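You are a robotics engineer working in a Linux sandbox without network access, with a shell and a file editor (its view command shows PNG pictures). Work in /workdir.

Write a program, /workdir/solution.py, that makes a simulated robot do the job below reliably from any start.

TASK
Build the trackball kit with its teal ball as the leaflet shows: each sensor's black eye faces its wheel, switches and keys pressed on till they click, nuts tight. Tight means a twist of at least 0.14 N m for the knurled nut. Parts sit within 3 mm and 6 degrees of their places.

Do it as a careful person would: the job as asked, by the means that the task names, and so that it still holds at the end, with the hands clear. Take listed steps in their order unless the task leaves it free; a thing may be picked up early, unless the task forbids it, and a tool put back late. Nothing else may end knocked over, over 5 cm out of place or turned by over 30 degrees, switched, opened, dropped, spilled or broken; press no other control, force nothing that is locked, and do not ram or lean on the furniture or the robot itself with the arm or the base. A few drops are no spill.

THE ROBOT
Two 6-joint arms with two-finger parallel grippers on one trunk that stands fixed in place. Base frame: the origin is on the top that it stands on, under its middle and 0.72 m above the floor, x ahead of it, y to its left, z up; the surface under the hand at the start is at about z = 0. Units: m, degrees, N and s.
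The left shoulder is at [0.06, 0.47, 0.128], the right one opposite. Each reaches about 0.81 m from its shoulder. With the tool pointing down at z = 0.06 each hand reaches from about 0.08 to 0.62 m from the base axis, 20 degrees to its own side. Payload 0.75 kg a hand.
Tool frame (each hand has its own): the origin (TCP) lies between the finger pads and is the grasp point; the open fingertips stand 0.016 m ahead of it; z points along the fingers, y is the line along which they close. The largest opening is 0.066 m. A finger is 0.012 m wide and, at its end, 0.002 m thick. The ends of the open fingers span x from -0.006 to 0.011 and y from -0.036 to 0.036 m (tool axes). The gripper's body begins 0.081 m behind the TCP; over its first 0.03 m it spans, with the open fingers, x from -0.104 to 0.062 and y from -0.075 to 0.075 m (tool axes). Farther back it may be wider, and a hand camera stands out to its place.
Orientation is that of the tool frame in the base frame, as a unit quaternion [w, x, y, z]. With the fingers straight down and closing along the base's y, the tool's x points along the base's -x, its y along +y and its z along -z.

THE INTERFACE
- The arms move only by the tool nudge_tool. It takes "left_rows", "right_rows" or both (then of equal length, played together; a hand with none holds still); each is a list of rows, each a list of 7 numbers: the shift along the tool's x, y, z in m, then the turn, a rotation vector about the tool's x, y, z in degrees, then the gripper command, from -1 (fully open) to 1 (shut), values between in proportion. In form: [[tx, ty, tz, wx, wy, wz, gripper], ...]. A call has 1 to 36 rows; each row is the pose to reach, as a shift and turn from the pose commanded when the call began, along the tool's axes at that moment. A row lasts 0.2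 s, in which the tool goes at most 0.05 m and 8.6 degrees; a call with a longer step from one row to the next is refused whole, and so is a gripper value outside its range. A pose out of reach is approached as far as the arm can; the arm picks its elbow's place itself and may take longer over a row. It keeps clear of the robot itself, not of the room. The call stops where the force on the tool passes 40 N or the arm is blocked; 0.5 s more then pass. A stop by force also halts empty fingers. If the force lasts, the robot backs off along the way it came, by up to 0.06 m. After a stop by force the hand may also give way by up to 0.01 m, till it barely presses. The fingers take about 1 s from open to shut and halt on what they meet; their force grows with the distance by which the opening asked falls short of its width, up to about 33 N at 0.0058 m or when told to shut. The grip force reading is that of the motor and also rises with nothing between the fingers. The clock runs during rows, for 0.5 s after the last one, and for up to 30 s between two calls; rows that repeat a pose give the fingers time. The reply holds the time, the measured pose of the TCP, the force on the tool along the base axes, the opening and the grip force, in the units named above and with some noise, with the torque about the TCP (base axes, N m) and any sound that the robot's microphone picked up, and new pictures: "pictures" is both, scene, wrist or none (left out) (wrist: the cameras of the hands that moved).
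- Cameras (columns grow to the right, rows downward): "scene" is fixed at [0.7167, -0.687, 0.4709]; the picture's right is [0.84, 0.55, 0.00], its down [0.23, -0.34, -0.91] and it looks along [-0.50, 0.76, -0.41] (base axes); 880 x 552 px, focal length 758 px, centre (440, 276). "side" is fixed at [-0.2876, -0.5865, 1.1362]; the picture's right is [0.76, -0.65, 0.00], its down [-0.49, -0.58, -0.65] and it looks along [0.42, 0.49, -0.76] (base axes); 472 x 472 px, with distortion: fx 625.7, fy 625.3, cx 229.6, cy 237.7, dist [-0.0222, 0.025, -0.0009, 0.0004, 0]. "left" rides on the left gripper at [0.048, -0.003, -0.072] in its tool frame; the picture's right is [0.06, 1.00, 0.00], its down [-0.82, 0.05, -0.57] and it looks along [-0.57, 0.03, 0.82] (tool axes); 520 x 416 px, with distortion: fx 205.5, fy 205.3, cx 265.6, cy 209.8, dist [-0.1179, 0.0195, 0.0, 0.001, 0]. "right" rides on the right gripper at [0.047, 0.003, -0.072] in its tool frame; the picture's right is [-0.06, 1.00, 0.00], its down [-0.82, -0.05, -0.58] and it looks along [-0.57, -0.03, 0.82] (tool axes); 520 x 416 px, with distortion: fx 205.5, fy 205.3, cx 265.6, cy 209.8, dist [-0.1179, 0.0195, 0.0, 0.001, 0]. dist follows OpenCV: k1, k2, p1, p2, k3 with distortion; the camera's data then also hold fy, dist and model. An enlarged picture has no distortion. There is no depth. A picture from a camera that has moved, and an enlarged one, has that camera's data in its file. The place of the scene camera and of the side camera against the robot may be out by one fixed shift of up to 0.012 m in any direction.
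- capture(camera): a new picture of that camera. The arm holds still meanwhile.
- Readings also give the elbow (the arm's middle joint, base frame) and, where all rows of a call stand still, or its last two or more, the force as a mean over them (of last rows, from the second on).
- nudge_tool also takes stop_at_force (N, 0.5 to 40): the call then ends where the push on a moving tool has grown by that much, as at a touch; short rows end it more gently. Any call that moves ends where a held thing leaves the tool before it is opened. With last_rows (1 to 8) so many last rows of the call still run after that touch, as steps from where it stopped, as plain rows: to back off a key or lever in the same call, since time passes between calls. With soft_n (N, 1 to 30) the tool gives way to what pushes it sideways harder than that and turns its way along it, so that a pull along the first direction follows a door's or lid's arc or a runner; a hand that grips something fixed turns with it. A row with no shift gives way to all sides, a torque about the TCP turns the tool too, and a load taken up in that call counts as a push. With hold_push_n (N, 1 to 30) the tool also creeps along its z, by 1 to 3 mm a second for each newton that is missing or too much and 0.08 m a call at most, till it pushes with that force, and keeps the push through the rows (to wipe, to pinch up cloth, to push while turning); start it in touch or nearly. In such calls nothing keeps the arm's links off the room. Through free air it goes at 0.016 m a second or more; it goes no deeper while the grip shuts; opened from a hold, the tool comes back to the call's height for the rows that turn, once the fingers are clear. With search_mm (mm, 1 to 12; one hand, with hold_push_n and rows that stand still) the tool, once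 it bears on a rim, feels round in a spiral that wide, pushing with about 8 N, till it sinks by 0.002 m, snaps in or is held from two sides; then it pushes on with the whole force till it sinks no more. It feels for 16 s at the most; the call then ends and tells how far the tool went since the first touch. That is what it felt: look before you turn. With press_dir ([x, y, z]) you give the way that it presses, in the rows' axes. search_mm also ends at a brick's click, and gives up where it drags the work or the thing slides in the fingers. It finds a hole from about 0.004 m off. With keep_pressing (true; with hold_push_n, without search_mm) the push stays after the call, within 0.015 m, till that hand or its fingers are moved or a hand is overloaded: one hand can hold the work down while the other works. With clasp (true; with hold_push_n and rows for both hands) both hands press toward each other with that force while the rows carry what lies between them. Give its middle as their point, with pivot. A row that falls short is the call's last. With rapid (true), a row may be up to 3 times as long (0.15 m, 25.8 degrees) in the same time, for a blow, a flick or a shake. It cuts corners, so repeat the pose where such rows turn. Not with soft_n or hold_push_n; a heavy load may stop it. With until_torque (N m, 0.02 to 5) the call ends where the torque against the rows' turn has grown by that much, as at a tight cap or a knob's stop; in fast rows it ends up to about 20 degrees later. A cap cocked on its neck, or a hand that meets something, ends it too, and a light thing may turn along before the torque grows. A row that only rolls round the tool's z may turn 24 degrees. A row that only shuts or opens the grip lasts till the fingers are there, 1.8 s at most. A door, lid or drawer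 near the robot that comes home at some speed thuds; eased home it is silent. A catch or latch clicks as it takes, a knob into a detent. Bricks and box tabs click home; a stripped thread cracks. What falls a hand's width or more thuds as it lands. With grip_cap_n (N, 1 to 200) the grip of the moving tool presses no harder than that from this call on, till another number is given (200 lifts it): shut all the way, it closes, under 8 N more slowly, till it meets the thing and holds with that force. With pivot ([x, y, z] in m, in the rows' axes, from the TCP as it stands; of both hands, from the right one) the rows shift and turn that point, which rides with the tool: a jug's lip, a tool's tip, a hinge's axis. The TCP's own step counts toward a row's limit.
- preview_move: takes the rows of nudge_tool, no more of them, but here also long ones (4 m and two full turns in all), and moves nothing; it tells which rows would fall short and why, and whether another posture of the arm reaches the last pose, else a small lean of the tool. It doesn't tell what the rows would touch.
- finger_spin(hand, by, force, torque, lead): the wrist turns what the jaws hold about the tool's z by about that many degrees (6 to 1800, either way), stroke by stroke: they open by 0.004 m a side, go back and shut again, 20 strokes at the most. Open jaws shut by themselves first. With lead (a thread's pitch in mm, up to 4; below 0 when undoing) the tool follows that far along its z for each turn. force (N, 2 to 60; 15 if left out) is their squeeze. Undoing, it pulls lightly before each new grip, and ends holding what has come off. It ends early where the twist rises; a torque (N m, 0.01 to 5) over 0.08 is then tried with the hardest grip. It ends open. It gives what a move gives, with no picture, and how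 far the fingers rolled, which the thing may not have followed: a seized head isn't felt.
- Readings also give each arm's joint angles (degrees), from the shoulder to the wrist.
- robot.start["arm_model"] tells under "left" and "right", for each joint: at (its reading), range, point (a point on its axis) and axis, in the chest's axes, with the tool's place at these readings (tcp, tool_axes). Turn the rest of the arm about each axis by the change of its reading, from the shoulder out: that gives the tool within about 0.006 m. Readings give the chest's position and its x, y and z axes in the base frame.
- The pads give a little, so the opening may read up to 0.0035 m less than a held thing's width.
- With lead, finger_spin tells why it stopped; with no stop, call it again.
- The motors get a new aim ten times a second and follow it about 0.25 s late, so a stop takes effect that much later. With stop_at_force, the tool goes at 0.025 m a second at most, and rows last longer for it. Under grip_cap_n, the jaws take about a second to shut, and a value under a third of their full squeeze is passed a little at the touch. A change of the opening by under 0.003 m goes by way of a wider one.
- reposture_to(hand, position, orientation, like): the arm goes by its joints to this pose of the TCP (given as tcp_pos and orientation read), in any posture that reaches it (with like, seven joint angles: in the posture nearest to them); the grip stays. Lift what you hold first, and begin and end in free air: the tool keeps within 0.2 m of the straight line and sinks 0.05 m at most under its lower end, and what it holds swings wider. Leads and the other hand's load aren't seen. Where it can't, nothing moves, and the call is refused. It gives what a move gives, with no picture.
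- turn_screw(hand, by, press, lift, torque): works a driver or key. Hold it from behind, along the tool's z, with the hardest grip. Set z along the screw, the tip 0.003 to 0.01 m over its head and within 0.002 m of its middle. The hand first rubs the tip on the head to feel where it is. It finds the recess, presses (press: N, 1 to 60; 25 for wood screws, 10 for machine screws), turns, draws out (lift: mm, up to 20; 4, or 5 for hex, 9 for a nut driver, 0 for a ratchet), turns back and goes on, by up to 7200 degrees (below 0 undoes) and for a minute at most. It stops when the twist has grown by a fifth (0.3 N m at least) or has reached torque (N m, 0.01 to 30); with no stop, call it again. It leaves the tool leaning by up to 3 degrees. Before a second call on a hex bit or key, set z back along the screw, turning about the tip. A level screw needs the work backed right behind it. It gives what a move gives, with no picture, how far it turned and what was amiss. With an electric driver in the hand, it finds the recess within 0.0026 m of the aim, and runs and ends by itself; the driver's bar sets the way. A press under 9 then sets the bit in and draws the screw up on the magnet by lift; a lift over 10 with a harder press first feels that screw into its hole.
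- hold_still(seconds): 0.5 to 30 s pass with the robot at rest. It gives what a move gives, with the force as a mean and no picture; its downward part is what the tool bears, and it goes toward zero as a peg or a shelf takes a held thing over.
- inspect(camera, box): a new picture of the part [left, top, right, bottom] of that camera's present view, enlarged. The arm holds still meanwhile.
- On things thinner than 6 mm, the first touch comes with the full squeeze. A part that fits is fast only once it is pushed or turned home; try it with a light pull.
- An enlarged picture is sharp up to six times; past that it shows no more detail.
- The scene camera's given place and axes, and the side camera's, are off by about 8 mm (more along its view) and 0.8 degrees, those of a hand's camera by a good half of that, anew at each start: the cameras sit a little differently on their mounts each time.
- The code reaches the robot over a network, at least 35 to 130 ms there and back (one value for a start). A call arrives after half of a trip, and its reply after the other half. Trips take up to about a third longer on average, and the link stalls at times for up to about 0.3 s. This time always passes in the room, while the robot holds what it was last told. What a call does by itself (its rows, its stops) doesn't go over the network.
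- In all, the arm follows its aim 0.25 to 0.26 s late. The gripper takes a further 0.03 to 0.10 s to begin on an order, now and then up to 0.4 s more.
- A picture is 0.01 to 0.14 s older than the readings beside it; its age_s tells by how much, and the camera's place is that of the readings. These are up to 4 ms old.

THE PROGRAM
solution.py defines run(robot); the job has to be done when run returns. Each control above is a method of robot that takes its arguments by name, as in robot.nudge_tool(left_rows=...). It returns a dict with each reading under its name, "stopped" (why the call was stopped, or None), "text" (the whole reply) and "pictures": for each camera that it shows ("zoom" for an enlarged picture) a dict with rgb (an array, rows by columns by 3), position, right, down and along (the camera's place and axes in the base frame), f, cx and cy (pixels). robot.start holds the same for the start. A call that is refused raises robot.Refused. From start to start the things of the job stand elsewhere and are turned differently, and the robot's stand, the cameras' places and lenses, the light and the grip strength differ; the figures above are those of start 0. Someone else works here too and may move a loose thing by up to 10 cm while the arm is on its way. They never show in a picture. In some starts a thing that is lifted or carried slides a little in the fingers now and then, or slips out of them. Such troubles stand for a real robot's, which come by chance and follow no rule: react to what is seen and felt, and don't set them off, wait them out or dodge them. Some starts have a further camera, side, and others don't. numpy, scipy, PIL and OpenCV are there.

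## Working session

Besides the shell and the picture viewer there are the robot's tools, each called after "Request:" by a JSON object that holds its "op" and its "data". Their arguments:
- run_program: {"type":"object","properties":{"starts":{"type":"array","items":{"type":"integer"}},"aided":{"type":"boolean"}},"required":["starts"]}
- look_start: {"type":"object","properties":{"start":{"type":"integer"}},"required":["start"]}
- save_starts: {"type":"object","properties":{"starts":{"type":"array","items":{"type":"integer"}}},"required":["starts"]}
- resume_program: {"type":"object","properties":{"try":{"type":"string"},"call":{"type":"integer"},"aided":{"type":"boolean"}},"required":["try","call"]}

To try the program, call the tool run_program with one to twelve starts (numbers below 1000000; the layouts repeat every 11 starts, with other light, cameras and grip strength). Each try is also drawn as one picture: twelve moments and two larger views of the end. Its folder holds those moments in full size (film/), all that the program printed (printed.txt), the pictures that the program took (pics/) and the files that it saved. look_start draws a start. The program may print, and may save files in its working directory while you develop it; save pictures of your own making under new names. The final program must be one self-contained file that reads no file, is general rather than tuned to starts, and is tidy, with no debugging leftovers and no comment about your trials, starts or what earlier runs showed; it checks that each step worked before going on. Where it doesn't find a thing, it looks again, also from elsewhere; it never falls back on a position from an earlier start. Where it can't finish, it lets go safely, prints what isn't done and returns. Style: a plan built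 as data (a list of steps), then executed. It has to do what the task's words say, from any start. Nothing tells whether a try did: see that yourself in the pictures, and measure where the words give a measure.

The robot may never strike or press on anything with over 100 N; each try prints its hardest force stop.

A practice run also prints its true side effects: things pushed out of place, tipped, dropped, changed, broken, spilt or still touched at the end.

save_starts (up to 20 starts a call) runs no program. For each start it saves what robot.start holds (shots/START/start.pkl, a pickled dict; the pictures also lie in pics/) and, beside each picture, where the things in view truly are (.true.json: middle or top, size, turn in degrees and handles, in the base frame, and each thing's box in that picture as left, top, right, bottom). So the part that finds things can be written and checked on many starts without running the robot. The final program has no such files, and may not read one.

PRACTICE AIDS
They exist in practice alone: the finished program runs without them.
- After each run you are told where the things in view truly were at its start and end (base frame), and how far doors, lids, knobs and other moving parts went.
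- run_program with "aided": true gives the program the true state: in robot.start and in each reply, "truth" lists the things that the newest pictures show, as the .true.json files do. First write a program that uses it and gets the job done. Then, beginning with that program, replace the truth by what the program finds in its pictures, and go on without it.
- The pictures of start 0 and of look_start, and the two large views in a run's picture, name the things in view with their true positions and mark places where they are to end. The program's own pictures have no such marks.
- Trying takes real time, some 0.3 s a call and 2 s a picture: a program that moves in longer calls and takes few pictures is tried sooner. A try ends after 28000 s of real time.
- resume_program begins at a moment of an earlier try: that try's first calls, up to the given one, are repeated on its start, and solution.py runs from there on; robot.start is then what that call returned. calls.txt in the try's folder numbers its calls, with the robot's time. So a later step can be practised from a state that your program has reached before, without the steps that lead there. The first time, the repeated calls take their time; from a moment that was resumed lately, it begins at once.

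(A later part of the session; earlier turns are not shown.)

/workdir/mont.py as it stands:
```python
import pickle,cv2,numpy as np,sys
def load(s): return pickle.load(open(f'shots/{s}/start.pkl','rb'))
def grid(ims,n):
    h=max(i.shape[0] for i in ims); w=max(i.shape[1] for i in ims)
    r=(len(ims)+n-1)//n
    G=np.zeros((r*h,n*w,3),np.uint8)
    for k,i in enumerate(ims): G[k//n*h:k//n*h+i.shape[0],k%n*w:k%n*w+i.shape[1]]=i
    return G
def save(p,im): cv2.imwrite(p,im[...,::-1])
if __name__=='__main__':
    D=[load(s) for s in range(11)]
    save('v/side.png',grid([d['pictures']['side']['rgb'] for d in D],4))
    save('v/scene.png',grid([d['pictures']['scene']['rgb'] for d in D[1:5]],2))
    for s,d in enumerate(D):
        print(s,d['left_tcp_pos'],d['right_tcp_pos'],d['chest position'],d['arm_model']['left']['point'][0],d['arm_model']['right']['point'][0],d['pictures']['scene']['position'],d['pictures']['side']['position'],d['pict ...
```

```bash
cd /workdir/dev; timeout 500 python3 smoke.py 1 | tail -5; python3 -m pyflakes ../solution.py 2>/dev/null | head
```

```text
1 239 left 12 ['the sensor is not where it was seen', 'the sensor is not where it was seen', 'the idler is not where it was seen', 'the fingers caught a fork beside the', 'the idler slipped out of the fingers', 'no hand can get hold of the idler', 'the fingers caught a fork beside the', '']
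idler [299.04 354.97   1.  ] [('rack', array([280., 211.,  18.])), ('top plate', array([417., 164.,   8.])), ('ring', array([417., 353.,   5.])), ('teal ball', array([ 268., -189.,   26.])), ('switch board', array([126., -32.,   7.])), ('wrist rest', array([ 348., -181.,   12.])), ('nut', array([124., 140.,   8.])), ('nut', array([113.,  85.,   8.])), ('yellow switch', array([ 241., -123.,   11.])), ('red switch', array([ 316., -295.,   11.])), ('red key', array([ 493., -267.,    8.])), ('yellow key', array([ 200., -300.,    7.])), ('idler', array([299., 355.,   1.]))]
```

Request:
{"op": "run_program", "data": {"starts": [242,243,244,245,246,247,248,249,250,251,252]}}

```text
start 242: the program ran to its end; ended at 1538 s after 1182 calls; force stops 0; side effects: none; picture: runs/024_start242/film.png
truly, at the start (base frame, m): trackball base middle [0.285, 0.037, 0.036], turned -89.0 degrees; slotted roller middle [0.225, 0.332, 0.032], turned -93.0 degrees; slotted roller middle [0.265, 0.33, 0.032], turned -93.0 degrees; idler roller middle [0.305, 0.336, 0.032], turned -93.0 degrees; wheel sensor middle [0.267, -0.078, 0.015], turned -75.0 degrees; wheel sensor middle [0.157, 0.335, 0.015], turned 139.0 degrees; top plate middle [0.398, 0.288, 0.008], turned -90.0 degrees; thumb wheel ring middle [0.489, 0.485, 0.005], turned 52.0 degrees; resin ball middle [0.352, -0.102, 0.026], turned -174.0 degrees; switch board middle [0.353, -0.278, 0.007], turned -15.0 degrees; wrist rest middle [0.075, -0.152, 0.012], turned 176.0 degrees; knurled nut middle [0.147, 0.266, 0.008], turned -159.0 degrees; knurled nut middle [0.481, 0.348, 0.008], turned -83.0 degrees; key switch middle [0.244, -0.217, 0.011], turned -164.0 degrees; key switch middle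 [0.288, 0.147, 0.011], turned 128.0 degrees; key cap middle [0.344, 0.186, 0.008], turned -106.0 degrees
truly, at the end (base frame, m): trackball base middle [0.289, 0.045, 0.036], turned -86.0 degrees; slotted roller middle [0.324, 0.072, 0.035], turned -176.0 degrees; slotted roller middle [0.36, 0.041, 0.035], turned -85.0 degrees; idler roller middle [0.319, 0.031, 0.035], turned -41.0 degrees; wheel sensor middle [0.363, 0.009, 0.031], turned -86.0 degrees; wheel sensor middle [0.291, 0.07, 0.031], turned -176.0 degrees; top plate middle [0.336, 0.049, 0.056], turned -86.0 degrees; thumb wheel ring middle [0.335, 0.049, 0.062], turned -33.0 degrees; resin ball middle [0.335, 0.049, 0.056], turned -170.0 degrees; switch board middle [0.259, 0.043, 0.028], turned -86.0 degrees; wrist rest middle [0.215, 0.04, 0.028], turned 94.0 degrees; knurled nut middle [0.34, -0.008, 0.065], turned -170.0 degrees; knurled nut middle [0.331, 0.106, 0.065], turned -146.0 degrees; key switch middle [0.257, 0.071, 0.034], turned 94.0 degrees; key switch middle [0.261, 0.015, 0.034], turned 94.0 degrees; key cap middle [0.257, 0.071, 0.046], turned -176.0 degrees
setback: the yellow switch is not where it was seen
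the trackball is built

start 243: the program ran to its end; ended at 1220 s after 954 calls; force stops 0; side effects: none; picture: runs/024_start243/film.png
truly, at the start (base frame, m): trackball base middle [0.305, 0.0, 0.036], turned -90.0 degrees; slotted roller middle [0.237, 0.209, 0.032], turned -90.0 degrees; slotted roller middle [0.277, 0.209, 0.032], turned -90.0 degrees; idler roller middle [0.317, 0.218, 0.032], turned -90.0 degrees; wheel sensor middle [0.485, 0.217, 0.015], turned 40.0 degrees; wheel sensor middle [0.304, -0.205, 0.015], turned -85.0 degrees; top plate middle [0.495, 0.228, 0.008], turned 165.0 degrees; thumb wheel ring middle [0.438, 0.382, 0.005], turned 137.0 degrees; resin ball middle [0.406, -0.171, 0.033], turned -77.0 degrees; switch board middle [0.058, -0.144, 0.007], turned 117.0 degrees; wrist rest middle [0.4, -0.361, 0.012], turned 120.0 degrees; knurled nut middle [0.093, -0.034, 0.008], turned -136.0 degrees; knurled nut middle [0.129, 0.234, 0.008], turned 99.0 degrees; key switch middle [0.368, 0.16, 0.011], turned 178.0 degrees; key switch middle [0.281, -0.135, 0.011], turned -155.0 degrees; key cap middle [0.146, 0.007, 0.008], turned -122.0 degrees
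truly, at the end (base frame, m): trackball base middle [0.305, 0.0, 0.036], turned -90.0 degrees; slotted roller middle [0.237, 0.209, 0.032], turned -90.0 degrees; slotted roller middle [0.277, 0.209, 0.032], turned -90.0 degrees; idler roller middle [0.317, 0.218, 0.032], turned -90.0 degrees; wheel sensor middle [0.133, 0.096, 0.008], turned 180.0 degrees; wheel sensor middle [0.376, -0.042, 0.031], turned -90.0 degrees; top plate middle [0.495, 0.228, 0.008], turned 165.0 degrees; thumb wheel ring middle [0.438, 0.382, 0.005], turned 137.0 degrees; resin ball middle [0.406, -0.171, 0.033], turned -77.0 degrees; switch board middle [0.058, -0.144, 0.007], turned 117.0 degrees; wrist rest middle [0.4, -0.361, 0.012], turned 120.0 degrees; knurled nut middle [0.093, -0.034, 0.008], turned -136.0 degrees; knurled nut middle [0.129, 0.234, 0.008], turned 99.0 degrees; key switch middle [0.368, 0.16, 0.011], turned 178.0 degrees; key switch middle [0.281, -0.135, 0.011], turned -155.0 degrees; key cap middle [0.146, 0.007, 0.008], turned -122.0 degrees
setback: the second sensor could not be turned the right way
setback: the second sensor could not be turned the right way
setback: the second sensor could not be turned the right way
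setback: the second sensor could not be turned the right way
setback: the second sensor could not be turned the right way
not done: second sensor, first roller, second roller, idler, switch board, red switch, yellow switch, red key, yellow key, top plate, first nut, second nut, ring, ball, wrist rest

start 244: the program ran to its end; ended at 2053 s after 1636 calls; force stops 0; side effects: none; picture: runs/024_start244/film.png
truly, at the start (base frame, m): trackball base middle [0.295, -0.009, 0.036], turned -93.0 degrees; slotted roller middle [0.237, 0.235, 0.032], turned -83.0 degrees; slotted roller middle [0.276, 0.24, 0.032], turned -83.0 degrees; idler roller middle [0.315, 0.255, 0.032], turned -83.0 degrees; wheel sensor middle [0.32, 0.342, 0.015], turned 125.0 degrees; wheel sensor middle [0.182, 0.286, 0.015], turned 93.0 degrees; top plate middle [0.417, 0.164, 0.008], turned -86.0 degrees; thumb wheel ring middle [0.417, 0.353, 0.005], turned 33.0 degrees; resin ball middle [0.268, -0.189, 0.026], turned -94.0 degrees; switch board middle [0.126, -0.032, 0.007], turned -60.0 degrees; wrist rest middle [0.348, -0.181, 0.012], turned -83.0 degrees; knurled nut middle [0.124, 0.14, 0.008], turned 26.0 degrees; knurled nut middle [0.113, 0.085, 0.008], turned -105.0 degrees; key switch middle [0.241, -0.123, 0.011], turned 108.0 degrees; key switch middle [0.316, -0.295, 0.011], turned 102.0 degrees; key cap middle [0.493, -0.267, 0.008], turned 46.0 degrees
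truly, at the end (base frame, m): trackball base middle [0.326, 0.005, 0.036], turned -103.0 degrees; slotted roller middle [0.367, 0.02, 0.035], turned 167.0 degrees; slotted roller middle [0.393, -0.02, 0.035], turned -104.0 degrees; idler roller middle [0.35, -0.018, 0.035], turned -58.0 degrees; wheel sensor middle [0.385, -0.053, 0.031], turned -103.0 degrees; wheel sensor middle [0.336, 0.027, 0.031], turned 167.0 degrees; top plate middle [0.372, -0.006, 0.056], turned -103.0 degrees; thumb wheel ring middle [0.372, -0.006, 0.062], turned -81.0 degrees; resin ball middle [0.371, -0.006, 0.056], turned 51.0 degrees; switch board middle [0.298, 0.011, 0.028], turned -103.0 degrees; wrist rest middle [0.254, 0.022, 0.028], turned -103.0 degrees; knurled nut middle [0.358, -0.061, 0.065], turned -110.0 degrees; knurled nut middle [0.384, 0.049, 0.065], turned -128.0 degrees; key switch middle [0.304, 0.038, 0.034], turned 76.0 degrees; key switch middle [0.291, -0.016, 0.034], turned 167.0 degrees; key cap middle [0.304, 0.038, 0.046], turned 76.0 degrees
setback: the fingers did not close on the nut
setback: the fingers did not close on the nut
setback: the base is not where it was seen
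setback: the nut is not where it was seen
setback: the base is not where it was seen
the trackball is built

start 245: the program ran to its end; ended at 1433 s after 1114 calls; force stops 0; side effects: none; picture: runs/024_start245/film.png
truly, at the start (base frame, m): trackball base middle [0.283, -0.001, 0.036], turned -91.0 degrees; slotted roller middle [0.179, 0.233, 0.032], turned -81.0 degrees; slotted roller middle [0.218, 0.239, 0.032], turned -81.0 degrees; idler roller middle [0.256, 0.255, 0.032], turned -81.0 degrees; wheel sensor middle [0.295, -0.173, 0.015], turned 130.0 degrees; wheel sensor middle [0.374, 0.123, 0.025], turned 170.0 degrees; top plate middle [0.362, 0.18, 0.008], turned -90.0 degrees; thumb wheel ring middle [0.503, 0.271, 0.005], turned -142.0 degrees; resin ball middle [0.201, -0.17, 0.026], turned 60.0 degrees; switch board middle [0.046, -0.113, 0.007], turned 165.0 degrees; wrist rest middle [0.079, -0.258, 0.012], turned 154.0 degrees; knurled nut middle [0.396, 0.286, 0.008], turned 68.0 degrees; knurled nut middle [0.109, 0.103, 0.008], turned 0.0 degrees; key switch middle [0.407, 0.079, 0.011], turned -24.0 degrees; key switch middle [0.292, -0.119, 0.011], turned -35.0 degrees; key cap middle [0.39, -0.249, 0.008], turned 21.0 degrees
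truly, at the end (base frame, m): trackball base middle [0.281, 0.0, 0.036], turned -90.0 degrees; slotted roller middle [0.318, 0.025, 0.035], turned 180.0 degrees; slotted roller middle [0.352, -0.009, 0.035], turned -90.0 degrees; idler roller middle [0.31, -0.017, 0.035], turned -45.0 degrees; wheel sensor middle [0.352, -0.041, 0.031], turned -90.0 degrees; wheel sensor middle [0.286, 0.025, 0.031], turned 180.0 degrees; top plate middle [0.328, 0.0, 0.056], turned -90.0 degrees; thumb wheel ring middle [0.329, 0.0, 0.062], turned 143.0 degrees; resin ball middle [0.328, 0.0, 0.056], turned 51.0 degrees; switch board middle [0.252, 0.0, 0.028], turned -90.0 degrees; wrist rest middle [0.207, 0.001, 0.028], turned 90.0 degrees; knurled nut middle [0.328, 0.057, 0.065], turned -43.0 degrees; knurled nut middle [0.328, -0.057, 0.065], turned -62.0 degrees; key switch middle [0.252, 0.028, 0.034], turned -90.0 degrees; key switch middle [0.252, -0.028, 0.034], turned 0.0 degrees; key cap middle [0.252, 0.028, 0.046], turned -89.0 degrees
the trackball is built

start 246: the program ran to its end; ended at 1640 s after 1281 calls; force stops 0; side effects: none; picture: runs/024_start246/film.png
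truly, at the start (base frame, m): trackball base middle [0.311, 0.08, 0.036], turned -90.0 degrees; slotted roller middle [0.234, 0.286, 0.032], turned -93.0 degrees; slotted roller middle [0.274, 0.284, 0.032], turned -93.0 degrees; idler roller middle [0.314, 0.292, 0.032], turned -93.0 degrees; wheel sensor middle [0.217, -0.032, 0.015], turned -172.0 degrees; wheel sensor middle [0.42, 0.368, 0.025], turned -24.0 degrees; top plate middle [0.44, 0.297, 0.008], turned -95.0 degrees; thumb wheel ring middle [0.288, 0.383, 0.005], turned 177.0 degrees; resin ball middle [0.332, -0.103, 0.026], turned 12.0 degrees; switch board middle [0.118, 0.122, 0.007], turned 88.0 degrees; wrist rest middle [0.408, -0.241, 0.012], turned -177.0 degrees; knurled nut middle [0.164, 0.21, 0.008], turned 144.0 degrees; knurled nut middle [0.609, 0.363, 0.008], turned 25.0 degrees; key switch middle [0.338, -0.042, 0.011], turned 12.0 degrees; key switch middle [0.439, 0.052, 0.011], turned 165.0 degrees; key cap middle [0.31, -0.17, 0.008], turned 155.0 degrees
truly, at the end (base frame, m): trackball base middle [0.308, 0.086, 0.036], turned -87.0 degrees; slotted roller middle [0.345, 0.112, 0.035], turned -177.0 degrees; slotted roller middle [0.379, 0.079, 0.035], turned -88.0 degrees; idler roller middle [0.338, 0.069, 0.035], turned -42.0 degrees; wheel sensor middle [0.312, 0.11, 0.031], turned -177.0 degrees; wheel sensor middle [0.381, 0.047, 0.031], turned -87.0 degrees; top plate middle [0.355, 0.088, 0.056], turned -87.0 degrees; thumb wheel ring middle [0.356, 0.087, 0.062], turned 85.0 degrees; resin ball middle [0.355, 0.088, 0.056], turned 51.0 degrees; switch board middle [0.279, 0.084, 0.028], turned -87.0 degrees; wrist rest middle [0.233, 0.083, 0.028], turned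 92.0 degrees; knurled nut middle [0.352, 0.145, 0.065], turned 142.0 degrees; knurled nut middle [0.357, 0.031, 0.065], turned 51.0 degrees; key switch middle [0.278, 0.112, 0.034], turned -177.0 degrees; key switch middle [0.28, 0.056, 0.034], turned 93.0 degrees; key cap middle [0.278, 0.112, 0.046], turned 93.0 degrees
the trackball is built

start 247: the program ran to its end; ended at 1881 s after 1438 calls; force stops 0; side effects: none; picture: runs/024_start247/film.png
truly, at the start (base frame, m): trackball base middle [0.295, -0.015, 0.036], turned -90.0 degrees; slotted roller middle [0.244, 0.247, 0.032], turned -91.0 degrees; slotted roller middle [0.284, 0.246, 0.032], turned -91.0 degrees; idler roller middle [0.325, 0.255, 0.032], turned -91.0 degrees; wheel sensor middle [0.13, 0.267, 0.015], turned 73.0 degrees; wheel sensor middle [0.431, 0.013, 0.015], turned 171.0 degrees; top plate middle [0.473, 0.246, 0.008], turned -130.0 degrees; thumb wheel ring middle [0.284, 0.441, 0.005], turned 168.0 degrees; resin ball middle [0.1, -0.144, 0.026], turned -162.0 degrees; switch board middle [0.153, -0.219, 0.007], turned 7.0 degrees; wrist rest middle [0.404, -0.352, 0.012], turned 24.0 degrees; knurled nut middle [0.161, 0.26, 0.008], turned 34.0 degrees; knurled nut middle [0.231, 0.333, 0.008], turned -134.0 degrees; key switch middle [0.452, -0.069, 0.011], turned 55.0 degrees; key switch middle [0.248, 0.106, 0.011], turned 139.0 degrees; key cap middle [0.118, 0.102, 0.008], turned 105.0 degrees
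truly, at the end (base frame, m): trackball base middle [0.288, -0.011, 0.036], turned -88.0 degrees; slotted roller middle [0.325, 0.015, 0.035], turned -178.0 degrees; slotted roller middle [0.359, -0.018, 0.035], turned -88.0 degrees; idler roller middle [0.318, -0.028, 0.035], turned 137.0 degrees; wheel sensor middle [0.36, -0.051, 0.031], turned -88.0 degrees; wheel sensor middle [0.291, 0.013, 0.031], turned -178.0 degrees; top plate middle [0.335, -0.01, 0.056], turned -88.0 degrees; thumb wheel ring middle [0.335, -0.011, 0.062], turned -6.0 degrees; resin ball middle [0.334, -0.009, 0.056], turned 169.0 degrees; switch board middle [0.259, -0.012, 0.028], turned -88.0 degrees; wrist rest middle [0.214, -0.013, 0.028], turned 92.0 degrees; knurled nut middle [0.332, 0.048, 0.065], turned 28.0 degrees; knurled nut middle [0.336, -0.066, 0.065], turned 83.0 degrees; key switch middle [0.258, 0.016, 0.034], turned -178.0 degrees; key switch middle [0.26, -0.04, 0.034], turned 92.0 degrees; key cap middle [0.258, 0.016, 0.046], turned 92.0 degrees
setback: the top plate slipped out of the fingers
setback: the base is not where it was seen
the trackball is built

start 248: the program ran to its end; ended at 1484 s after 1150 calls; force stops 1, the hardest at 47 N; side effects: none; picture: runs/024_start248/film.png
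truly, at the start (base frame, m): trackball base middle [0.305, -0.035, 0.036], turned 1.0 degrees; slotted roller middle [0.246, 0.231, 0.032], turned -78.0 degrees; slotted roller middle [0.285, 0.239, 0.032], turned -78.0 degrees; idler roller middle [0.322, 0.257, 0.032], turned -78.0 degrees; wheel sensor middle [0.412, 0.353, 0.015], turned 27.0 degrees; wheel sensor middle [0.138, 0.087, 0.015], turned -47.0 degrees; top plate middle [0.101, 0.263, 0.008], turned -107.0 degrees; thumb wheel ring middle [0.368, 0.445, 0.005], turned 13.0 degrees; resin ball middle [0.293, -0.249, 0.026], turned 14.0 degrees; switch board middle [0.136, -0.22, 0.007], turned -19.0 degrees; wrist rest middle [0.425, -0.296, 0.012], turned 123.0 degrees; knurled nut middle [0.469, 0.192, 0.008], turned 115.0 degrees; knurled nut middle [0.214, 0.351, 0.008], turned -178.0 degrees; key switch middle [0.058, -0.049, 0.011], turned -59.0 degrees; key switch middle [0.344, -0.192, 0.011], turned -74.0 degrees; key cap middle [0.412, 0.196, 0.008], turned -133.0 degrees
truly, at the end (base frame, m): trackball base middle [0.302, -0.031, 0.036], turned 1.0 degrees; slotted roller middle [0.277, 0.006, 0.035], turned -89.0 degrees; slotted roller middle [0.311, 0.04, 0.035], turned 1.0 degrees; idler roller middle [0.319, -0.002, 0.035], turned -134.0 degrees; wheel sensor middle [0.343, 0.04, 0.031], turned 1.0 degrees; wheel sensor middle [0.278, -0.027, 0.031], turned -89.0 degrees; top plate middle [0.302, 0.015, 0.056], turned 1.0 degrees; thumb wheel ring middle [0.302, 0.014, 0.062], turned 8.0 degrees; resin ball middle [0.302, 0.015, 0.056], turned 33.0 degrees; switch board middle [0.303, -0.061, 0.028], turned 1.0 degrees; wrist rest middle [0.303, -0.106, 0.028], turned 1.0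 degrees; knurled nut middle [0.245, 0.015, 0.065], turned 133.0 degrees; knurled nut middle [0.359, 0.016, 0.065], turned 137.0 degrees; key switch middle [0.275, -0.061, 0.034], turned 91.0 degrees; key switch middle [0.331, -0.061, 0.034], turned 1.0 degrees; key cap middle [0.275, -0.061, 0.046], turned -180.0 degrees
setback: stopped in row 1 (left hand): the force on the tool passed its limit at 47 N (the readings are from after the stop); the commanded pose is now the measured one
the trackball is built

start 249: the program ran to its end; ended at 1507 s after 1203 calls; force stops 0; side effects: none; picture: runs/024_start249/film.png
truly, at the start (base frame, m): trackball base middle [0.331, 0.007, 0.036], turned -88.0 degrees; slotted roller middle [0.171, 0.223, 0.032], turned -54.0 degrees; slotted roller middle [0.203, 0.246, 0.032], turned -54.0 degrees; idler roller middle [0.23, 0.278, 0.032], turned -54.0 degrees; wheel sensor middle [0.255, -0.111, 0.015], turned 117.0 degrees; wheel sensor middle [0.404, 0.153, 0.025], turned 115.0 degrees; top plate middle [0.428, 0.209, 0.008], turned -89.0 degrees; thumb wheel ring middle [0.293, 0.427, 0.005], turned 28.0 degrees; resin ball middle [0.333, -0.139, 0.026], turned 134.0 degrees; switch board middle [0.126, -0.101, 0.007], turned -90.0 degrees; wrist rest middle [0.149, -0.242, 0.012], turned -62.0 degrees; knurled nut middle [0.191, -0.088, 0.008], turned -54.0 degrees; knurled nut middle [0.173, 0.371, 0.008], turned -156.0 degrees; key switch middle [0.179, 0.006, 0.011], turned 28.0 degrees; key switch middle [0.304, -0.222, 0.011], turned 93.0 degrees; key cap middle [0.437, -0.24, 0.008], turned 74.0 degrees
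truly, at the end (base frame, m): trackball base middle [0.328, 0.006, 0.036], turned -89.0 degrees; slotted roller middle [0.399, -0.002, 0.035], turned -89.0 degrees; slotted roller middle [0.365, 0.031, 0.035], turned -178.0 degrees; idler roller middle [0.357, -0.011, 0.035], turned -44.0 degrees; wheel sensor middle [0.4, -0.035, 0.031], turned -89.0 degrees; wheel sensor middle [0.332, 0.03, 0.031], turned -179.0 degrees; top plate middle [0.375, 0.007, 0.056], turned -89.0 degrees; thumb wheel ring middle [0.375, 0.007, 0.062], turned -96.0 degrees; resin ball middle [0.375, 0.007, 0.056], turned 151.0 degrees; switch board middle [0.299, 0.005, 0.028], turned -89.0 degrees; wrist rest middle [0.253, 0.004, 0.028], turned 91.0 degrees; knurled nut middle [0.373, 0.064, 0.065], turned -62.0 degrees; knurled nut middle [0.376, -0.05, 0.065], turned 6.0 degrees; key switch middle [0.298, 0.033, 0.034], turned 1.0 degrees; key switch middle [0.3, -0.023, 0.034], turned -179.0 degrees; key cap middle [0.298, 0.033, 0.046], turned 92.0 degrees
setback: the ring is not where it was seen
the trackball is built

start 250: the program ran to its end; ended at 1505 s after 1176 calls; force stops 0; side effects: none; picture: runs/024_start250/film.png
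truly, at the start (base frame, m): trackball base middle [0.305, -0.02, 0.036], turned -87.0 degrees; slotted roller middle [0.209, 0.185, 0.032], turned -76.0 degrees; slotted roller middle [0.248, 0.194, 0.032], turned -76.0 degrees; idler roller middle [0.285, 0.213, 0.032], turned -76.0 degrees; wheel sensor middle [0.436, 0.062, 0.015], turned 124.0 degrees; wheel sensor middle [0.393, 0.323, 0.015], turned -138.0 degrees; top plate middle [0.447, 0.214, 0.008], turned -107.0 degrees; thumb wheel ring middle [0.367, 0.394, 0.005], turned 23.0 degrees; resin ball middle [0.428, -0.17, 0.033], turned -85.0 degrees; switch board middle [0.147, -0.085, 0.007], turned 78.0 degrees; wrist rest middle [0.135, -0.218, 0.012], turned 156.0 degrees; knurled nut middle [0.083, 0.139, 0.008], turned 29.0 degrees; knurled nut middle [0.142, 0.153, 0.008], turned -144.0 degrees; key switch middle [0.406, -0.24, 0.011], turned 127.0 degrees; key switch middle [0.475, -0.052, 0.011], turned -141.0 degrees; key cap middle [0.465, -0.313, 0.008], turned -52.0 degrees
truly, at the end (base frame, m): trackball base middle [0.304, -0.017, 0.036], turned -86.0 degrees; slotted roller middle [0.34, 0.01, 0.035], turned -176.0 degrees; slotted roller middle [0.375, -0.021, 0.035], turned -86.0 degrees; idler roller middle [0.334, -0.032, 0.035], turned 139.0 degrees; wheel sensor middle [0.307, 0.007, 0.031], turned -176.0 degrees; wheel sensor middle [0.377, -0.054, 0.031], turned -86.0 degrees; top plate middle [0.35, -0.013, 0.056], turned -86.0 degrees; thumb wheel ring middle [0.35, -0.014, 0.062], turned 57.0 degrees; resin ball middle [0.35, -0.014, 0.056], turned -71.0 degrees; switch board middle [0.275, -0.019, 0.028], turned -86.0 degrees; wrist rest middle [0.23, -0.022, 0.028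], turned 95.0 degrees; knurled nut middle [0.346, 0.043, 0.065], turned 21.0 degrees; knurled nut middle [0.354, -0.071, 0.065], turned 162.0 degrees; key switch middle [0.273, 0.009, 0.034], turned -175.0 degrees; key switch middle [0.277, -0.047, 0.034], turned -86.0 degrees; key cap middle [0.273, 0.009, 0.046], turned -176.0 degrees
setback: the fingers did not close on the nut
the trackball is built

start 251: the program ran to its end; ended at 1575 s after 1214 calls; force stops 0; side effects: none; picture: runs/024_start251/film.png
truly, at the start (base frame, m): trackball base middle [0.355, 0.078, 0.036], turned 176.0 degrees; slotted roller middle [0.217, 0.301, 0.032], turned -90.0 degrees; slotted roller middle [0.257, 0.301, 0.032], turned -90.0 degrees; idler roller middle [0.297, 0.31, 0.032], turned -90.0 degrees; wheel sensor middle [0.178, 0.309, 0.015], turned 102.0 degrees; wheel sensor middle [0.489, 0.365, 0.015], turned 36.0 degrees; top plate middle [0.389, 0.294, 0.008], turned -84.0 degrees; thumb wheel ring middle [0.499, 0.476, 0.005], turned 44.0 degrees; resin ball middle [0.427, -0.137, 0.026], turned 145.0 degrees; switch board middle [0.181, -0.089, 0.007], turned 85.0 degrees; wrist rest middle [0.32, -0.196, 0.012], turned 91.0 degrees; knurled nut middle [0.118, 0.351, 0.008], turned -81.0 degrees; knurled nut middle [0.309, 0.505, 0.008], turned 101.0 degrees; key switch middle [0.139, -0.006, 0.011], turned 129.0 degrees; key switch middle [0.164, 0.146, 0.011], turned 115.0 degrees; key cap middle [0.232, 0.155, 0.008], turned 146.0 degrees
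truly, at the end (base frame, m): trackball base middle [0.354, 0.081, 0.036], turned 176.0 degrees; slotted roller middle [0.376, 0.041, 0.035], turned 86.0 degrees; slotted roller middle [0.34, 0.011, 0.035], turned 175.0 degrees; idler roller middle [0.334, 0.053, 0.035], turned -139.0 degrees; wheel sensor middle [0.378, 0.074, 0.031], turned 86.0 degrees; wheel sensor middle [0.307, 0.013, 0.031], turned 175.0 degrees; top plate middle [0.351, 0.034, 0.056], turned -5.0 degrees; thumb wheel ring middle [0.352, 0.035, 0.062], turned 33.0 degrees; resin ball middle [0.351, 0.034, 0.056], turned 156.0 degrees; switch board middle [0.356, 0.11, 0.028], turned 176.0 degrees; wrist rest middle [0.36, 0.155, 0.028], turned -4.0 degrees; knurled nut middle [0.294, 0.039, 0.065], turned -113.0 degrees; knurled nut middle [0.407, 0.03, 0.065], turned -34.0 degrees; key switch middle [0.384, 0.108, 0.034], turned 175.0 degrees; key switch middle [0.328, 0.112, 0.034], turned 85.0 degrees; key cap middle [0.384, 0.108, 0.046], turned 175.0 degrees
setback: the wrist rest is not where it was seen
the trackball is built

start 252: the program ran to its end; ended at 1508 s after 1206 calls; force stops 0; side effects: none; picture: runs/024_start252/film.png
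truly, at the start (base frame, m): trackball base middle [0.311, -0.02, 0.036], turned -90.0 degrees; slotted roller middle [0.192, 0.203, 0.032], turned -87.0 degrees; slotted roller middle [0.232, 0.204, 0.032], turned -87.0 degrees; idler roller middle [0.272, 0.216, 0.032], turned -87.0 degrees; wheel sensor middle [0.326, 0.271, 0.015], turned 20.0 degrees; wheel sensor middle [0.224, 0.371, 0.015], turned 164.0 degrees; top plate middle [0.424, 0.155, 0.008], turned -86.0 degrees; thumb wheel ring middle [0.488, 0.318, 0.005], turned -4.0 degrees; resin ball middle [0.282, -0.154, 0.026], turned -158.0 degrees; switch board middle [0.225, -0.296, 0.007], turned -155.0 degrees; wrist rest middle [0.055, -0.206, 0.012], turned 38.0 degrees; knurled nut middle [0.324, 0.329, 0.008], turned 92.0 degrees; knurled nut middle [0.074, -0.001, 0.008], turned -120.0 degrees; key switch middle [0.176, 0.044, 0.011], turned -90.0 degrees; key switch middle [0.323, 0.093, 0.011], turned 81.0 degrees; key cap middle [0.345, -0.19, 0.008], turned -7.0 degrees
truly, at the end (base frame, m): trackball base middle [0.312, -0.011, 0.036], turned -86.0 degrees; slotted roller middle [0.347, 0.016, 0.035], turned -176.0 degrees; slotted roller middle [0.383, -0.016, 0.035], turned -87.0 degrees; idler roller middle [0.342, -0.026, 0.035], turned 138.0 degrees; wheel sensor middle [0.385, -0.048, 0.031], turned -87.0 degrees; wheel sensor middle [0.314, 0.014, 0.031], turned -176.0 degrees; top plate middle [0.359, -0.008, 0.056], turned -87.0 degrees; thumb wheel ring middle [0.359, -0.008, 0.062], turned -109.0 degrees; resin ball middle [0.358, -0.008, 0.056], turned 88.0 degrees; switch board middle [0.283, -0.013, 0.028], turned -87.0 degrees; wrist rest middle [0.238, -0.015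, 0.028], turned -87.0 degrees; knurled nut middle [0.355, 0.049, 0.065], turned 51.0 degrees; knurled nut middle [0.362, -0.065, 0.065], turned -101.0 degrees; key switch middle [0.281, 0.015, 0.034], turned -87.0 degrees; key switch middle [0.285, -0.041, 0.034], turned 93.0 degrees; key cap middle [0.281, 0.015, 0.046], turned 3.0 degrees
the trackball is built
```

```bash
cd /workdir/dev; cat lib.py lg.py pm.py; ls ../runs/024_start243; python3 lg.py 024_start243 | cut -c1-260 | head -80
```

```text
import sys,glob,pickle,os
sys.path.insert(0,'/workdir')
for _f in sorted(glob.glob('/workdir/src/*.py')): exec(compile(open(_f).read(),_f,'exec'))
from mont import grid,save,load
np.set_printoptions(suppress=True,linewidth=200,precision=2)
def campose(p):
    R=np.array([p['right'],p['down'],p['along']]).T;u,_,v=np.linalg.svd(R)
    return frame(u@v,np.array(p['position'])*1e3)
def draw(view,shape,blockers=Shape(),im=None,col=(255,0,255),s=1):
    im=cv2.resize(view.photo.rgb,None,fx=s,fy=s,interpolation=cv2.INTER_CUBIC) if im is None else im
    for u in edge_samples(view,shape,blockers,most=3000)[1]:
        x,y=np.round((u+.5)*s-.5).astype(int);im[y,x]=col
    return im
def bundle(make,P,items,free,dev,rounds=(4,3,2,1.5,1.1,1.1),sig=2.0,verbose=False):
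    """items: list of [[(view,arg,blockers)],pose,prior]"""
    P=dict(P);P0=dict(P)
    for sg in rounds:
        n=len(free);H=np.eye(n)/sig**2;g=np.array([(P0[k]-P[k])/sig**2 for k in free]);C={}
        def get(arg):
            if arg not in C:
                mk=(lambda P:make(P)) if arg is None else (lambda P:make(P,arg))
                S=mk(P);C[arg]=S,np.array([(mk({**P,k:P[k]+.01}).edges[:,:6]-S.edges[:,:6])/.01 for k in free])
            return C[arg]
        qs=[]
        for it in items:
            f=refine([(v,get(a)[0],b) for v,a,b in it[0]],it[1],dev,prior=it[2],blurs=(sg*1.5,sg));it[1]=f.pose;qs.append(f.quality)
            A=[];B=[];w=[];r=[]
            for v,a,b in it[0]:
                S,D=get(a);Sp=S.at(f.pose);W=Sp.edges[:,13].copy();Sp.edges[:,13]=np.arange(len(W))
                pts,pix,nor,idx=edge_samples(v,Sp,b,most=2000);idx=idx.astype(int)
                if len(pts)<9: continue
                e=Sp.edges[idx];t=(np.linalg.norm(pts-e[:,:3],axis=1)/np.linalg.norm(e[:,3:6]-e[:,:3],axis=1))[None,:,None]
                d=(D[:,idx,:3]*(1-t)+D[:,idx,3:]*t)@f.pose[:3,:3].T
                J=pixel_rates(v,pts,nor,f.pose[:3,3]);fo,tr=match_edges(*edge_profiles(v,pix,nor,int(3*sg+3)),np.zeros(len(pts)),sg)
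                A.append(J);B.append((d*J[None,:,:3]).sum(2).T);w.append(tr*W[idx]*.1);r.append(fo)
            if not A: continue
            A,B,w,r=map(np.concatenate,(A,B,w,r));St=np.diag(dev**-2.)
            Haa=np.linalg.inv(A.T*w@A+St);Hab=A.T*w@B
            H+=B.T*w@B-Hab.T@Haa@Hab;g+=B.T*w@r-Hab.T@Haa@(A.T*w@r-St@twist_between(it[2],f.pose))
        d=np.linalg.solve(H,g)
        for k,x in zip(free,d): P[k]+=x
        if verbose: print(sg,'q',np.round(np.mean(qs),3),np.round(min(qs),2),'step',np.round(abs(d).max(),2))
    sd=np.sqrt(np.diag(np.linalg.inv(H)))
    print('q',np.round(np.mean(qs),2),np.round(min(qs),2),{k:round(float(v),2) for k,v in P.items()},'loose',{k:round(float(s),2) for k,s in zip(free,sd) if s>.15})
    return P
import json
View.rgb=property(lambda s:s.photo.rgb)
def loadrun(run):
    d=run if os.path.isdir(run) else f'/workdir/runs/{run}'
    st,log,notes=pickle.load(open(d+'/log.pkl','rb'));return d,st,log,notes
def runpics(d,log):
    """index of call -> picture with rgb loader"""
    files=sorted(f for f in glob.glob(d+'/pics/*_zoom.png'));files.sort(key=lambda f:int(os.path.basename(f).split('_')[0]))
    idx=[i for i,l in enumerate(log) if l[0]=='inspect']
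    files=files[len(files)-len(idx):]
    return dict(zip(idx,files))
def getpic(log,files,i):
    p=dict(log[i][2]['pictures']['zoom']);p['rgb']=cv2.imread(files[i])[...,::-1].copy();return p
def plot(curves,w=300,h=260,title=''):
    im=np.full((h,w,3),255,np.uint8);P=np.vstack([np.c_[x,y] for x,y in curves]);lo,hi=P.min(0),P.max(0)
    cols=[(220,0,0),(0,150,0),(0,0,255),(200,140,0),(160,0,200),(0,170,190),(0,0,0)]
    for k,(x,y) in enumerate(curves):
        p=(np.c_[x,y]-lo)/np.maximum(hi-lo,1e-9)*[w-20,-(h-35)]+[10,h-10];cv2.polylines(im,[np.int32(p)],False,cols[k%7],1,cv2.LINE_AA)
    cv2.putText(im,f'{title} y {lo[1]:.2f}..{hi[1]:.2f}',(4,14),0,.45,(0,0,0));cv2.rectangle(im,(0,0),(w-1,h-1),(0,0,0));return im
class Rb: pass
def replay(run):
    """arms and a function giving the view of call i"""
    d,st,log,notes=loadrun(run);F=runpics(d,log);r=Rb();r.start=st;A={h:Arm(r,h) for h in('left','right')}
    def view(i):
        a=A[log[i][1]['camera']];a.read(next((log[j][2] for j in range(i,-1,-1) if 'left_tcp_pos' in log[j][2]),st));return a.framed(View(getpic(log,F,i),a))
    return A,view,st,log,notes
D57=np.array([1,1,1,57.3,57.3,57.3])
def NOTE(*a): pass
TN={'trackball base':'base','slotted roller':'slotted roller','idler roller':'idler','wheel sensor':'sensor','top plate':'top plate','thumb wheel ring':'ring','resin ball':'teal ball','switch board':'switch board','wrist rest':'wrist rest','knurled nut':'nut','key switch':'switch','key cap':'key'}
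KINDS={k.name:k for k in [s.kind for s in PLAN]+[BASES,RACKS]}
def calibrated(run):
    A,view,st,log,notes=replay(run);c=[n for n in notes if n[1]=='calib'][-1]
    for a,x in zip(A.values(),c[4]): a.offsets,a.stand,a.mount,a.table_tone=x
    return A,view,st,log,notes,c[3]
from lib import *
np.set_printoptions(precision=1)
def f(x): return ' '.join(f'{v:.1f}' for v in np.ravel(x))
def show(run,only=None,kinds=None):
    d,st,log,notes=loadrun(run);cur='';last=''
    for n in notes:
        k=n[1]
        if k=='route': cur=n[2]
        if only and not any(o in cur for o in only): continue
        if kinds and k not in kinds: continue
        if k=='route': s=f'\n== {n[2]} {n[3]} c{n[4]:.0f} w{n[5]} g{f(n[6])} {"" if n[7] else "RELAY "+f(n[9][:2,3])}'
        elif k=='measure': s=f'meas {n[3]:.2f} z{n[4][2,3]:.1f} [{f(n[5]*D57)}]'
        elif k=='grasp': s=f'grasp [{f(n[2]*D57)}]'
        elif k=='shut': s=f'shut {n[2]:.1f}'
        elif k=='load': s=f'load {n[3]:.2f} [{f(n[5]*D57)}]'
        elif k=='kit': s=f'kit {n[2]:.2f} [{f(n[4]*D57)}]'
        elif k=='sink': s=f'{"sink " if last!=k else ""}p{n[2]:.0f}({f(n[3][:3])})'
        elif k=='press': s=f'press {n[2]} {f(n[3][:3,3])} {"CLICK" if "click" in n[4] else ""} F{f(log[n[0]-1][2][[q for q in log[n[0]-1][1] if "rows" in q][0][:-4]+"force"])}'
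        elif k=='seated': s=f'SEATED [{f(n[3]*D57)}]'
        elif k=='spin': s='spin '+n[2].split('left_tcp')[0][:330].replace('\n',' ')+f(n[3][:3,3])
        elif k in('setback','cpu','info'): s=k.upper()+' '+' '.join(x if isinstance(x,str) else f(x) for x in n[2:])
        else: continue
        print((s if k=='sink' and last==k else f'{s} @{n[0]}' if k in('route','setback','load','measure') else s),end='; ');last=k
    print()
if __name__=='__main__': show(sys.argv[1],sys.argv[2].split(',') if len(sys.argv)>2 and sys.argv[2] else None,sys.argv[3].split(',') if len(sys.argv)>3 else None)
from lib import *
# pm.py run:call ... : pictures with the fit noted right after them, from several runs
ims=[];C={}
for a in sys.argv[2:]:
    run,c=a.split(':');run=f'{sys.argv[1]}_start{run}'
    if run not in C: C[run]=calibrated(run)
    A,view,st,log,notes,base=C[run]
    if c[0]=='s': c=[n[0] for n in notes if n[1]=='setback'][int(c[1:])]
    c=int(c)
    while log[c-1][0]!='inspect': c-=1
    v=view(c-1);im=v.rgb.copy()
    for n in notes:
        if n[0]==c and n[1] in('measure','load'): draw(v,KINDS[n[2]].shape.at(n[4]),im=im)
        if n[0]==c and n[1]=='kit': draw(v,(BASE+join(s.kind.shape.at(s.seat) for s in PLAN[:n[5]])).at(n[3]),im=im)
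        if n[1]=='lead' and n[5]==c-1: k,l,p=max(n[4],key=lambda x:x[1]);draw(v,KINDS[k].shape.at(p),im=im)
    cv2.putText(im,f'{run[-3:]}:{c}',(2,16),0,.6,(255,255,255),2);ims.append(im)
save('v/a.png',grid(ims,3 if len(ims)!=4 else 2))
calls.txt
clutter.png
film
film.png
log.pkl
pics
printed.txt
solution.py

== first sensor right c3 w18 g7.0 7.0  @194; meas 0.64 z-1.1 [0.8 0.6 -1.2 1.8 0.0 -0.1] @199; meas 0.69 z-0.6 [0.0 0.4 0.5 0.3 -0.0 0.0] @201; meas 0.73 z-0.7 [-0.3 -0.2 -0.0 0.1 -0.1 0.0] @206; grasp [-0.2 -0.3 0.3 -0.5 0.6 -0.0]; shut 17.0; load 0.75 [-0.4 
== second sensor left c45 w18 g7.0 7.0 RELAY 151.0 96.0 @240; meas 0.49 z28.0 [-0.1 -0.5 -1.0 0.0 0.4 -0.5] @246; meas 0.47 z27.9 [-0.6 -0.1 -0.1 -0.1 -0.0 -0.0] @248; meas 0.43 z28.1 [0.1 0.3 0.3 0.0 0.1 -0.0] @252; grasp [-0.1 0.6 -0.7 0.3 -0.1 0.1]; shut 16
== second sensor left c24 w18 g7.0 7.0 RELAY 151.0 96.0 @268; meas 0.24 z6.8 [1.6 -0.4 -1.2 0.3 1.3 -0.3] @272; meas 0.33 z7.6 [-0.8 -0.1 0.8 -0.0 -0.2 -0.2] @274; meas 0.34 z7.7 [-0.1 0.1 0.1 -0.0 -0.2 0.2] @279; grasp [0.4 0.4 0.1 0.4 0.7 0.4]; shut 17.0; lo
== second sensor left c3 w18 g7.0 7.0  @295; meas 0.58 z6.8 [5.1 -0.3 7.0 -0.7 -90.2 0.1] @298; 
== second sensor left c35 w18 g7.0 7.0 RELAY 151.0 96.0 @298; meas 0.75 z6.8 [-0.2 0.2 -0.1 -0.1 0.2 -0.0] @301; meas 0.77 z7.2 [-0.1 0.1 0.4 0.1 -0.0 0.0] @303; meas 0.76 z7.2 [0.2 0.1 0.0 0.1 0.3 -0.0] @308; grasp [-0.0 -0.5 0.5 -0.1 -0.4 0.1]; shut 16.9; lo
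== second sensor left c35 w18 g7.0 7.0 RELAY 151.0 96.0 @324; meas 0.75 z6.6 [-0.1 0.0 -0.2 -0.7 0.0 -0.2] @327; meas 0.77 z7.0 [-0.1 0.2 0.4 0.1 -0.0 0.1] @329; meas 0.76 z7.3 [0.0 0.2 0.2 -0.1 0.4 0.1] @334; grasp [0.3 -0.5 -0.9 0.2 -0.4 0.3]; shut 17.1; loa
== second sensor left c35 w18 g7.0 7.0 RELAY 151.0 96.0 @351; meas 0.74 z6.8 [-0.1 0.0 -0.2 0.3 0.3 -0.2] @354; meas 0.77 z7.1 [0.2 -0.2 0.4 0.2 -0.0 0.0] @356; meas 0.77 z7.5 [-0.0 0.3 0.4 0.0 0.2 -0.0] @361; grasp [-0.3 0.5 -0.1 -0.4 -0.2 0.1]; shut 17.3; lo
== second sensor left c35 w18 g7.0 7.0 RELAY 150.0 97.0 @386; meas 0.75 z6.7 [0.1 -0.4 -0.3 0.0 0.2 0.0] @390; meas 0.77 z7.0 [-0.0 0.1 0.3 0.2 -0.0 -0.1] @392; meas 0.76 z7.3 [-0.1 0.3 0.4 0.0 0.3 0.0] @397; grasp [0.0 0.3 0.2 -0.1 -0.3 0.0]; shut 16.8; load 
== second sensor left c35 w18 g7.0 7.0 RELAY 150.0 97.0 @413; meas 0.75 z6.7 [-0.3 -0.2 0.1 0.0 0.3 -0.3] @416; meas 0.77 z6.9 [0.3 -0.0 0.1 0.2 -0.1 -0.1] @418; meas 0.76 z7.4 [-0.4 0.4 0.5 0.1 0.2 0.1] @425; grasp [0.3 -0.4 -1.3 -0.5 -0.3 0.1]; shut 17.3; lo
== second sensor left c35 w18 g7.0 7.0 RELAY 150.0 97.0 @445; meas 0.74 z6.9 [0.0 -0.6 -0.2 0.2 0.3 0.0] @448; meas 0.78 z7.1 [-0.1 0.1 0.2 0.3 -0.1 -0.0] @450; meas 0.77 z7.4 [0.0 0.1 0.4 0.0 0.2 0.0] @455; grasp [-0.2 0.5 0.1 0.0 -0.2 -0.3]; shut 16.9; load 
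== second sensor left c35 w18 g7.0 7.0 RELAY 150.0 97.0 @471; meas 0.76 z6.9 [0.1 -0.3 0.0 0.3 0.5 0.1] @474; meas 0.77 z7.1 [-0.1 -0.0 0.2 0.1 0.1 0.0] @476; meas 0.76 z7.4 [-0.4 0.1 0.4 0.1 0.2 -0.1] @481; grasp [-0.0 0.6 -0.5 0.1 -0.3 -0.0]; shut 17.0; load
== second sensor left c35 w18 g7.0 7.0 RELAY 150.0 97.0 @497; meas 0.77 z6.6 [-0.2 -0.2 -0.1 -0.1 0.4 0.2] @500; meas 0.77 z7.1 [0.3 -0.2 0.5 0.1 0.0 -0.0] @502; meas 0.77 z7.1 [-0.2 0.1 0.0 0.1 0.1 0.1] @507; grasp [0.2 0.6 -0.1 -0.1 -0.5 -0.0]; shut 17.2; lo
== second sensor left c35 w18 g7.0 7.0 RELAY 150.0 97.0 @529; meas 0.75 z6.7 [-0.1 -0.4 -0.1 -0.1 0.5 0.4] @533; meas 0.77 z7.2 [-0.2 0.1 0.5 0.3 -0.1 0.0] @535; meas 0.77 z7.3 [0.1 0.2 0.1 0.1 0.3 0.0] @540; grasp [0.1 -0.3 -0.0 0.2 -0.1 0.2]; shut 16.8; load
== second sensor left c35 w18 g7.0 7.0 RELAY 150.0 97.0 @558; meas 0.76 z6.9 [-0.4 -0.7 0.6 0.2 0.3 -0.1] @561; meas 0.77 z7.0 [0.1 0.5 0.1 0.2 0.0 0.1] @563; meas 0.76 z7.4 [-0.3 -0.1 0.3 0.1 0.2 -0.0] @568; grasp [-0.0 -0.3 0.1 -0.3 -0.0 0.0]; shut 16.9; loa
== second sensor left c35 w18 g7.0 7.0 RELAY 150.0 97.0 @585; meas 0.75 z6.7 [-0.1 -0.8 0.1 -0.2 0.3 -0.1] @588; meas 0.77 z7.1 [-0.1 0.2 0.4 0.1 0.0 -0.1] @590; meas 0.76 z7.4 [0.0 0.4 0.3 0.0 0.2 0.1] @595; grasp [-0.3 0.3 -0.7 0.0 -0.3 -0.0]; shut 17.0; loa
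== second sensor left c35 w18 g7.0 7.0 RELAY 150.0 97.0 @614; meas 0.74 z6.8 [-0.7 -0.7 0.2 0.1 0.3 -0.6] @617; meas 0.78 z7.0 [0.1 0.3 0.2 0.2 0.0 0.1] @619; meas 0.77 z7.6 [0.3 0.1 0.6 0.0 0.1 0.2] @624; grasp [0.2 0.4 -0.2 -0.4 -0.5 -0.5]; shut 17.2; load 0
== second sensor left c35 w18 g7.0 7.0 RELAY 150.0 97.0 @640; meas 0.77 z6.9 [-0.1 -0.2 0.1 -0.2 0.3 0.5] @643; meas 0.77 z6.9 [-0.0 0.0 0.0 0.2 -0.1 0.0] @645; meas 0.76 z7.1 [-0.3 0.2 0.2 0.0 0.3 0.0] @650; grasp [0.5 -0.1 0.1 -0.1 0.1 0.0]; shut 16.8; load 
== second sensor left c35 w18 g7.0 7.0 RELAY 149.0 98.0 @672; meas 0.76 z6.8 [-0.2 -0.2 -0.3 0.0 0.2 -0.3] @676; meas 0.77 z6.8 [-0.1 0.4 0.1 0.2 -0.0 0.1] @678; meas 0.76 z7.4 [-0.1 -0.1 0.6 0.1 0.3 0.0] @683; grasp [-0.1 0.4 0.1 -0.1 -0.2 0.0]; shut 17.1; lo
== second sensor left c35 w18 g7.0 7.0 RELAY 149.0 98.0 @699; meas 0.75 z6.6 [-0.5 -0.2 -0.3 0.1 -0.0 0.2] @702; meas 0.76 z7.2 [0.3 -0.2 0.6 0.1 -0.1 0.1] @704; meas 0.76 z7.5 [-0.2 0.2 0.3 0.0 0.2 -0.1] @709; grasp [-0.3 -0.4 -0.4 0.0 0.2 0.1]; shut 17.2; lo
== second sensor left c35 w18 g7.0 7.0 RELAY 149.0 98.0 @725; meas 0.76 z6.7 [0.3 -0.6 -0.6 0.2 0.3 0.0] @728; meas 0.77 z7.1 [-0.3 0.5 0.4 0.2 -0.0 0.1] @730; meas 0.77 z7.3 [0.1 -0.2 0.2 0.1 0.3 -0.0] @735; grasp [-0.2 -0.2 -0.4 -0.3 -0.3 0.3]; shut 16.8; lo
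== second sensor left c35 w18 g7.0 7.0 RELAY 149.0 98.0 @751; meas 0.75 z6.7 [0.2 0.0 -0.1 -0.2 0.0 0.3] @754; meas 0.77 z7.1 [-0.4 0.1 0.4 0.1 -0.0 -0.1] @756; meas 0.77 z7.1 [0.1 -0.1 0.1 -0.0 0.2 0.0] @761; grasp [0.0 -0.8 -0.8 0.1 0.3 -0.1]; shut 17.0; loa
== second sensor left c35 w18 g7.0 7.0 RELAY 149.0 98.0 @778; meas 0.75 z6.6 [-0.6 -0.1 0.2 0.9 0.2 0.2] @781; meas 0.77 z7.1 [0.2 0.3 0.5 0.3 -0.0 0.0] @783; meas 0.76 z7.2 [-0.2 0.0 0.2 0.0 0.2 0.0] @789; grasp [-0.1 0.7 -0.7 -0.3 -0.4 0.1]; shut 17.0; load 
== second sensor left c35 w18 g7.0 7.0 RELAY 150.0 97.0 @813; meas 0.75 z6.8 [-0.5 -0.3 0.2 0.0 0.4 0.2] @817; meas 0.77 z7.0 [-0.1 0.2 0.2 0.2 0.1 0.1] @819; meas 0.76 z7.3 [-0.0 0.0 0.3 0.0 0.2 -0.0] @824; grasp [-0.5 0.3 -0.7 0.3 -0.3 -0.0]; shut 16.9; load
== second sensor left c35 w18 g7.0 7.0 RELAY 150.0 97.0 @841; meas 0.76 z6.8 [-0.2 -0.2 -0.2 0.3 0.3 0.4] @844; meas 0.77 z7.2 [0.0 -0.2 0.4 0.2 -0.0 0.1] @846; meas 0.77 z7.2 [-0.1 0.4 0.0 0.1 0.2 -0.1] @851; grasp [-0.3 -0.5 0.2 -0.3 -0.3 -0.3]; shut 17.0; l
== second sensor left c35 w18 g7.0 7.0 RELAY 150.0 97.0 @868; meas 0.76 z6.8 [-0.2 -0.4 -0.1 0.1 0.0 0.0] @871; meas 0.77 z7.0 [0.0 0.1 0.2 0.1 -0.1 -0.1] @873; meas 0.76 z7.2 [-0.1 0.2 0.2 0.1 0.2 -0.1] @878; grasp [-0.1 0.7 -0.1 -0.4 -0.2 0.0]; shut 17.1; lo
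== second sensor left c35 w18 g7.0 7.0 RELAY 150.0 97.0 @895; meas 0.76 z6.8 [0.4 -0.6 -0.3 -0.5 0.2 0.0] @898; meas 0.77 z7.1 [-0.2 0.1 0.3 0.2 -0.1 -0.0] @900; meas 0.76 z7.4 [-0.1 -0.2 0.3 0.0 0.3 -0.0] @905; grasp [0.1 -0.0 -0.2 0.4 -0.4 0.1]; shut 17.0; l
== second sensor left c35 w18 g7.0 7.0 RELAY 150.0 97.0 @921; meas 0.76 z6.8 [-0.1 0.0 0.4 0.4 0.3 0.4] @924; meas 0.77 z6.9 [-0.4 0.2 0.1 0.2 -0.0 -0.1] @926; meas 0.76 z7.3 [0.2 0.2 0.4 0.1 0.2 0.0] @931; grasp [-0.3 -0.2 -0.2 0.0 -0.2 -0.4]; shut 17.1; load
```

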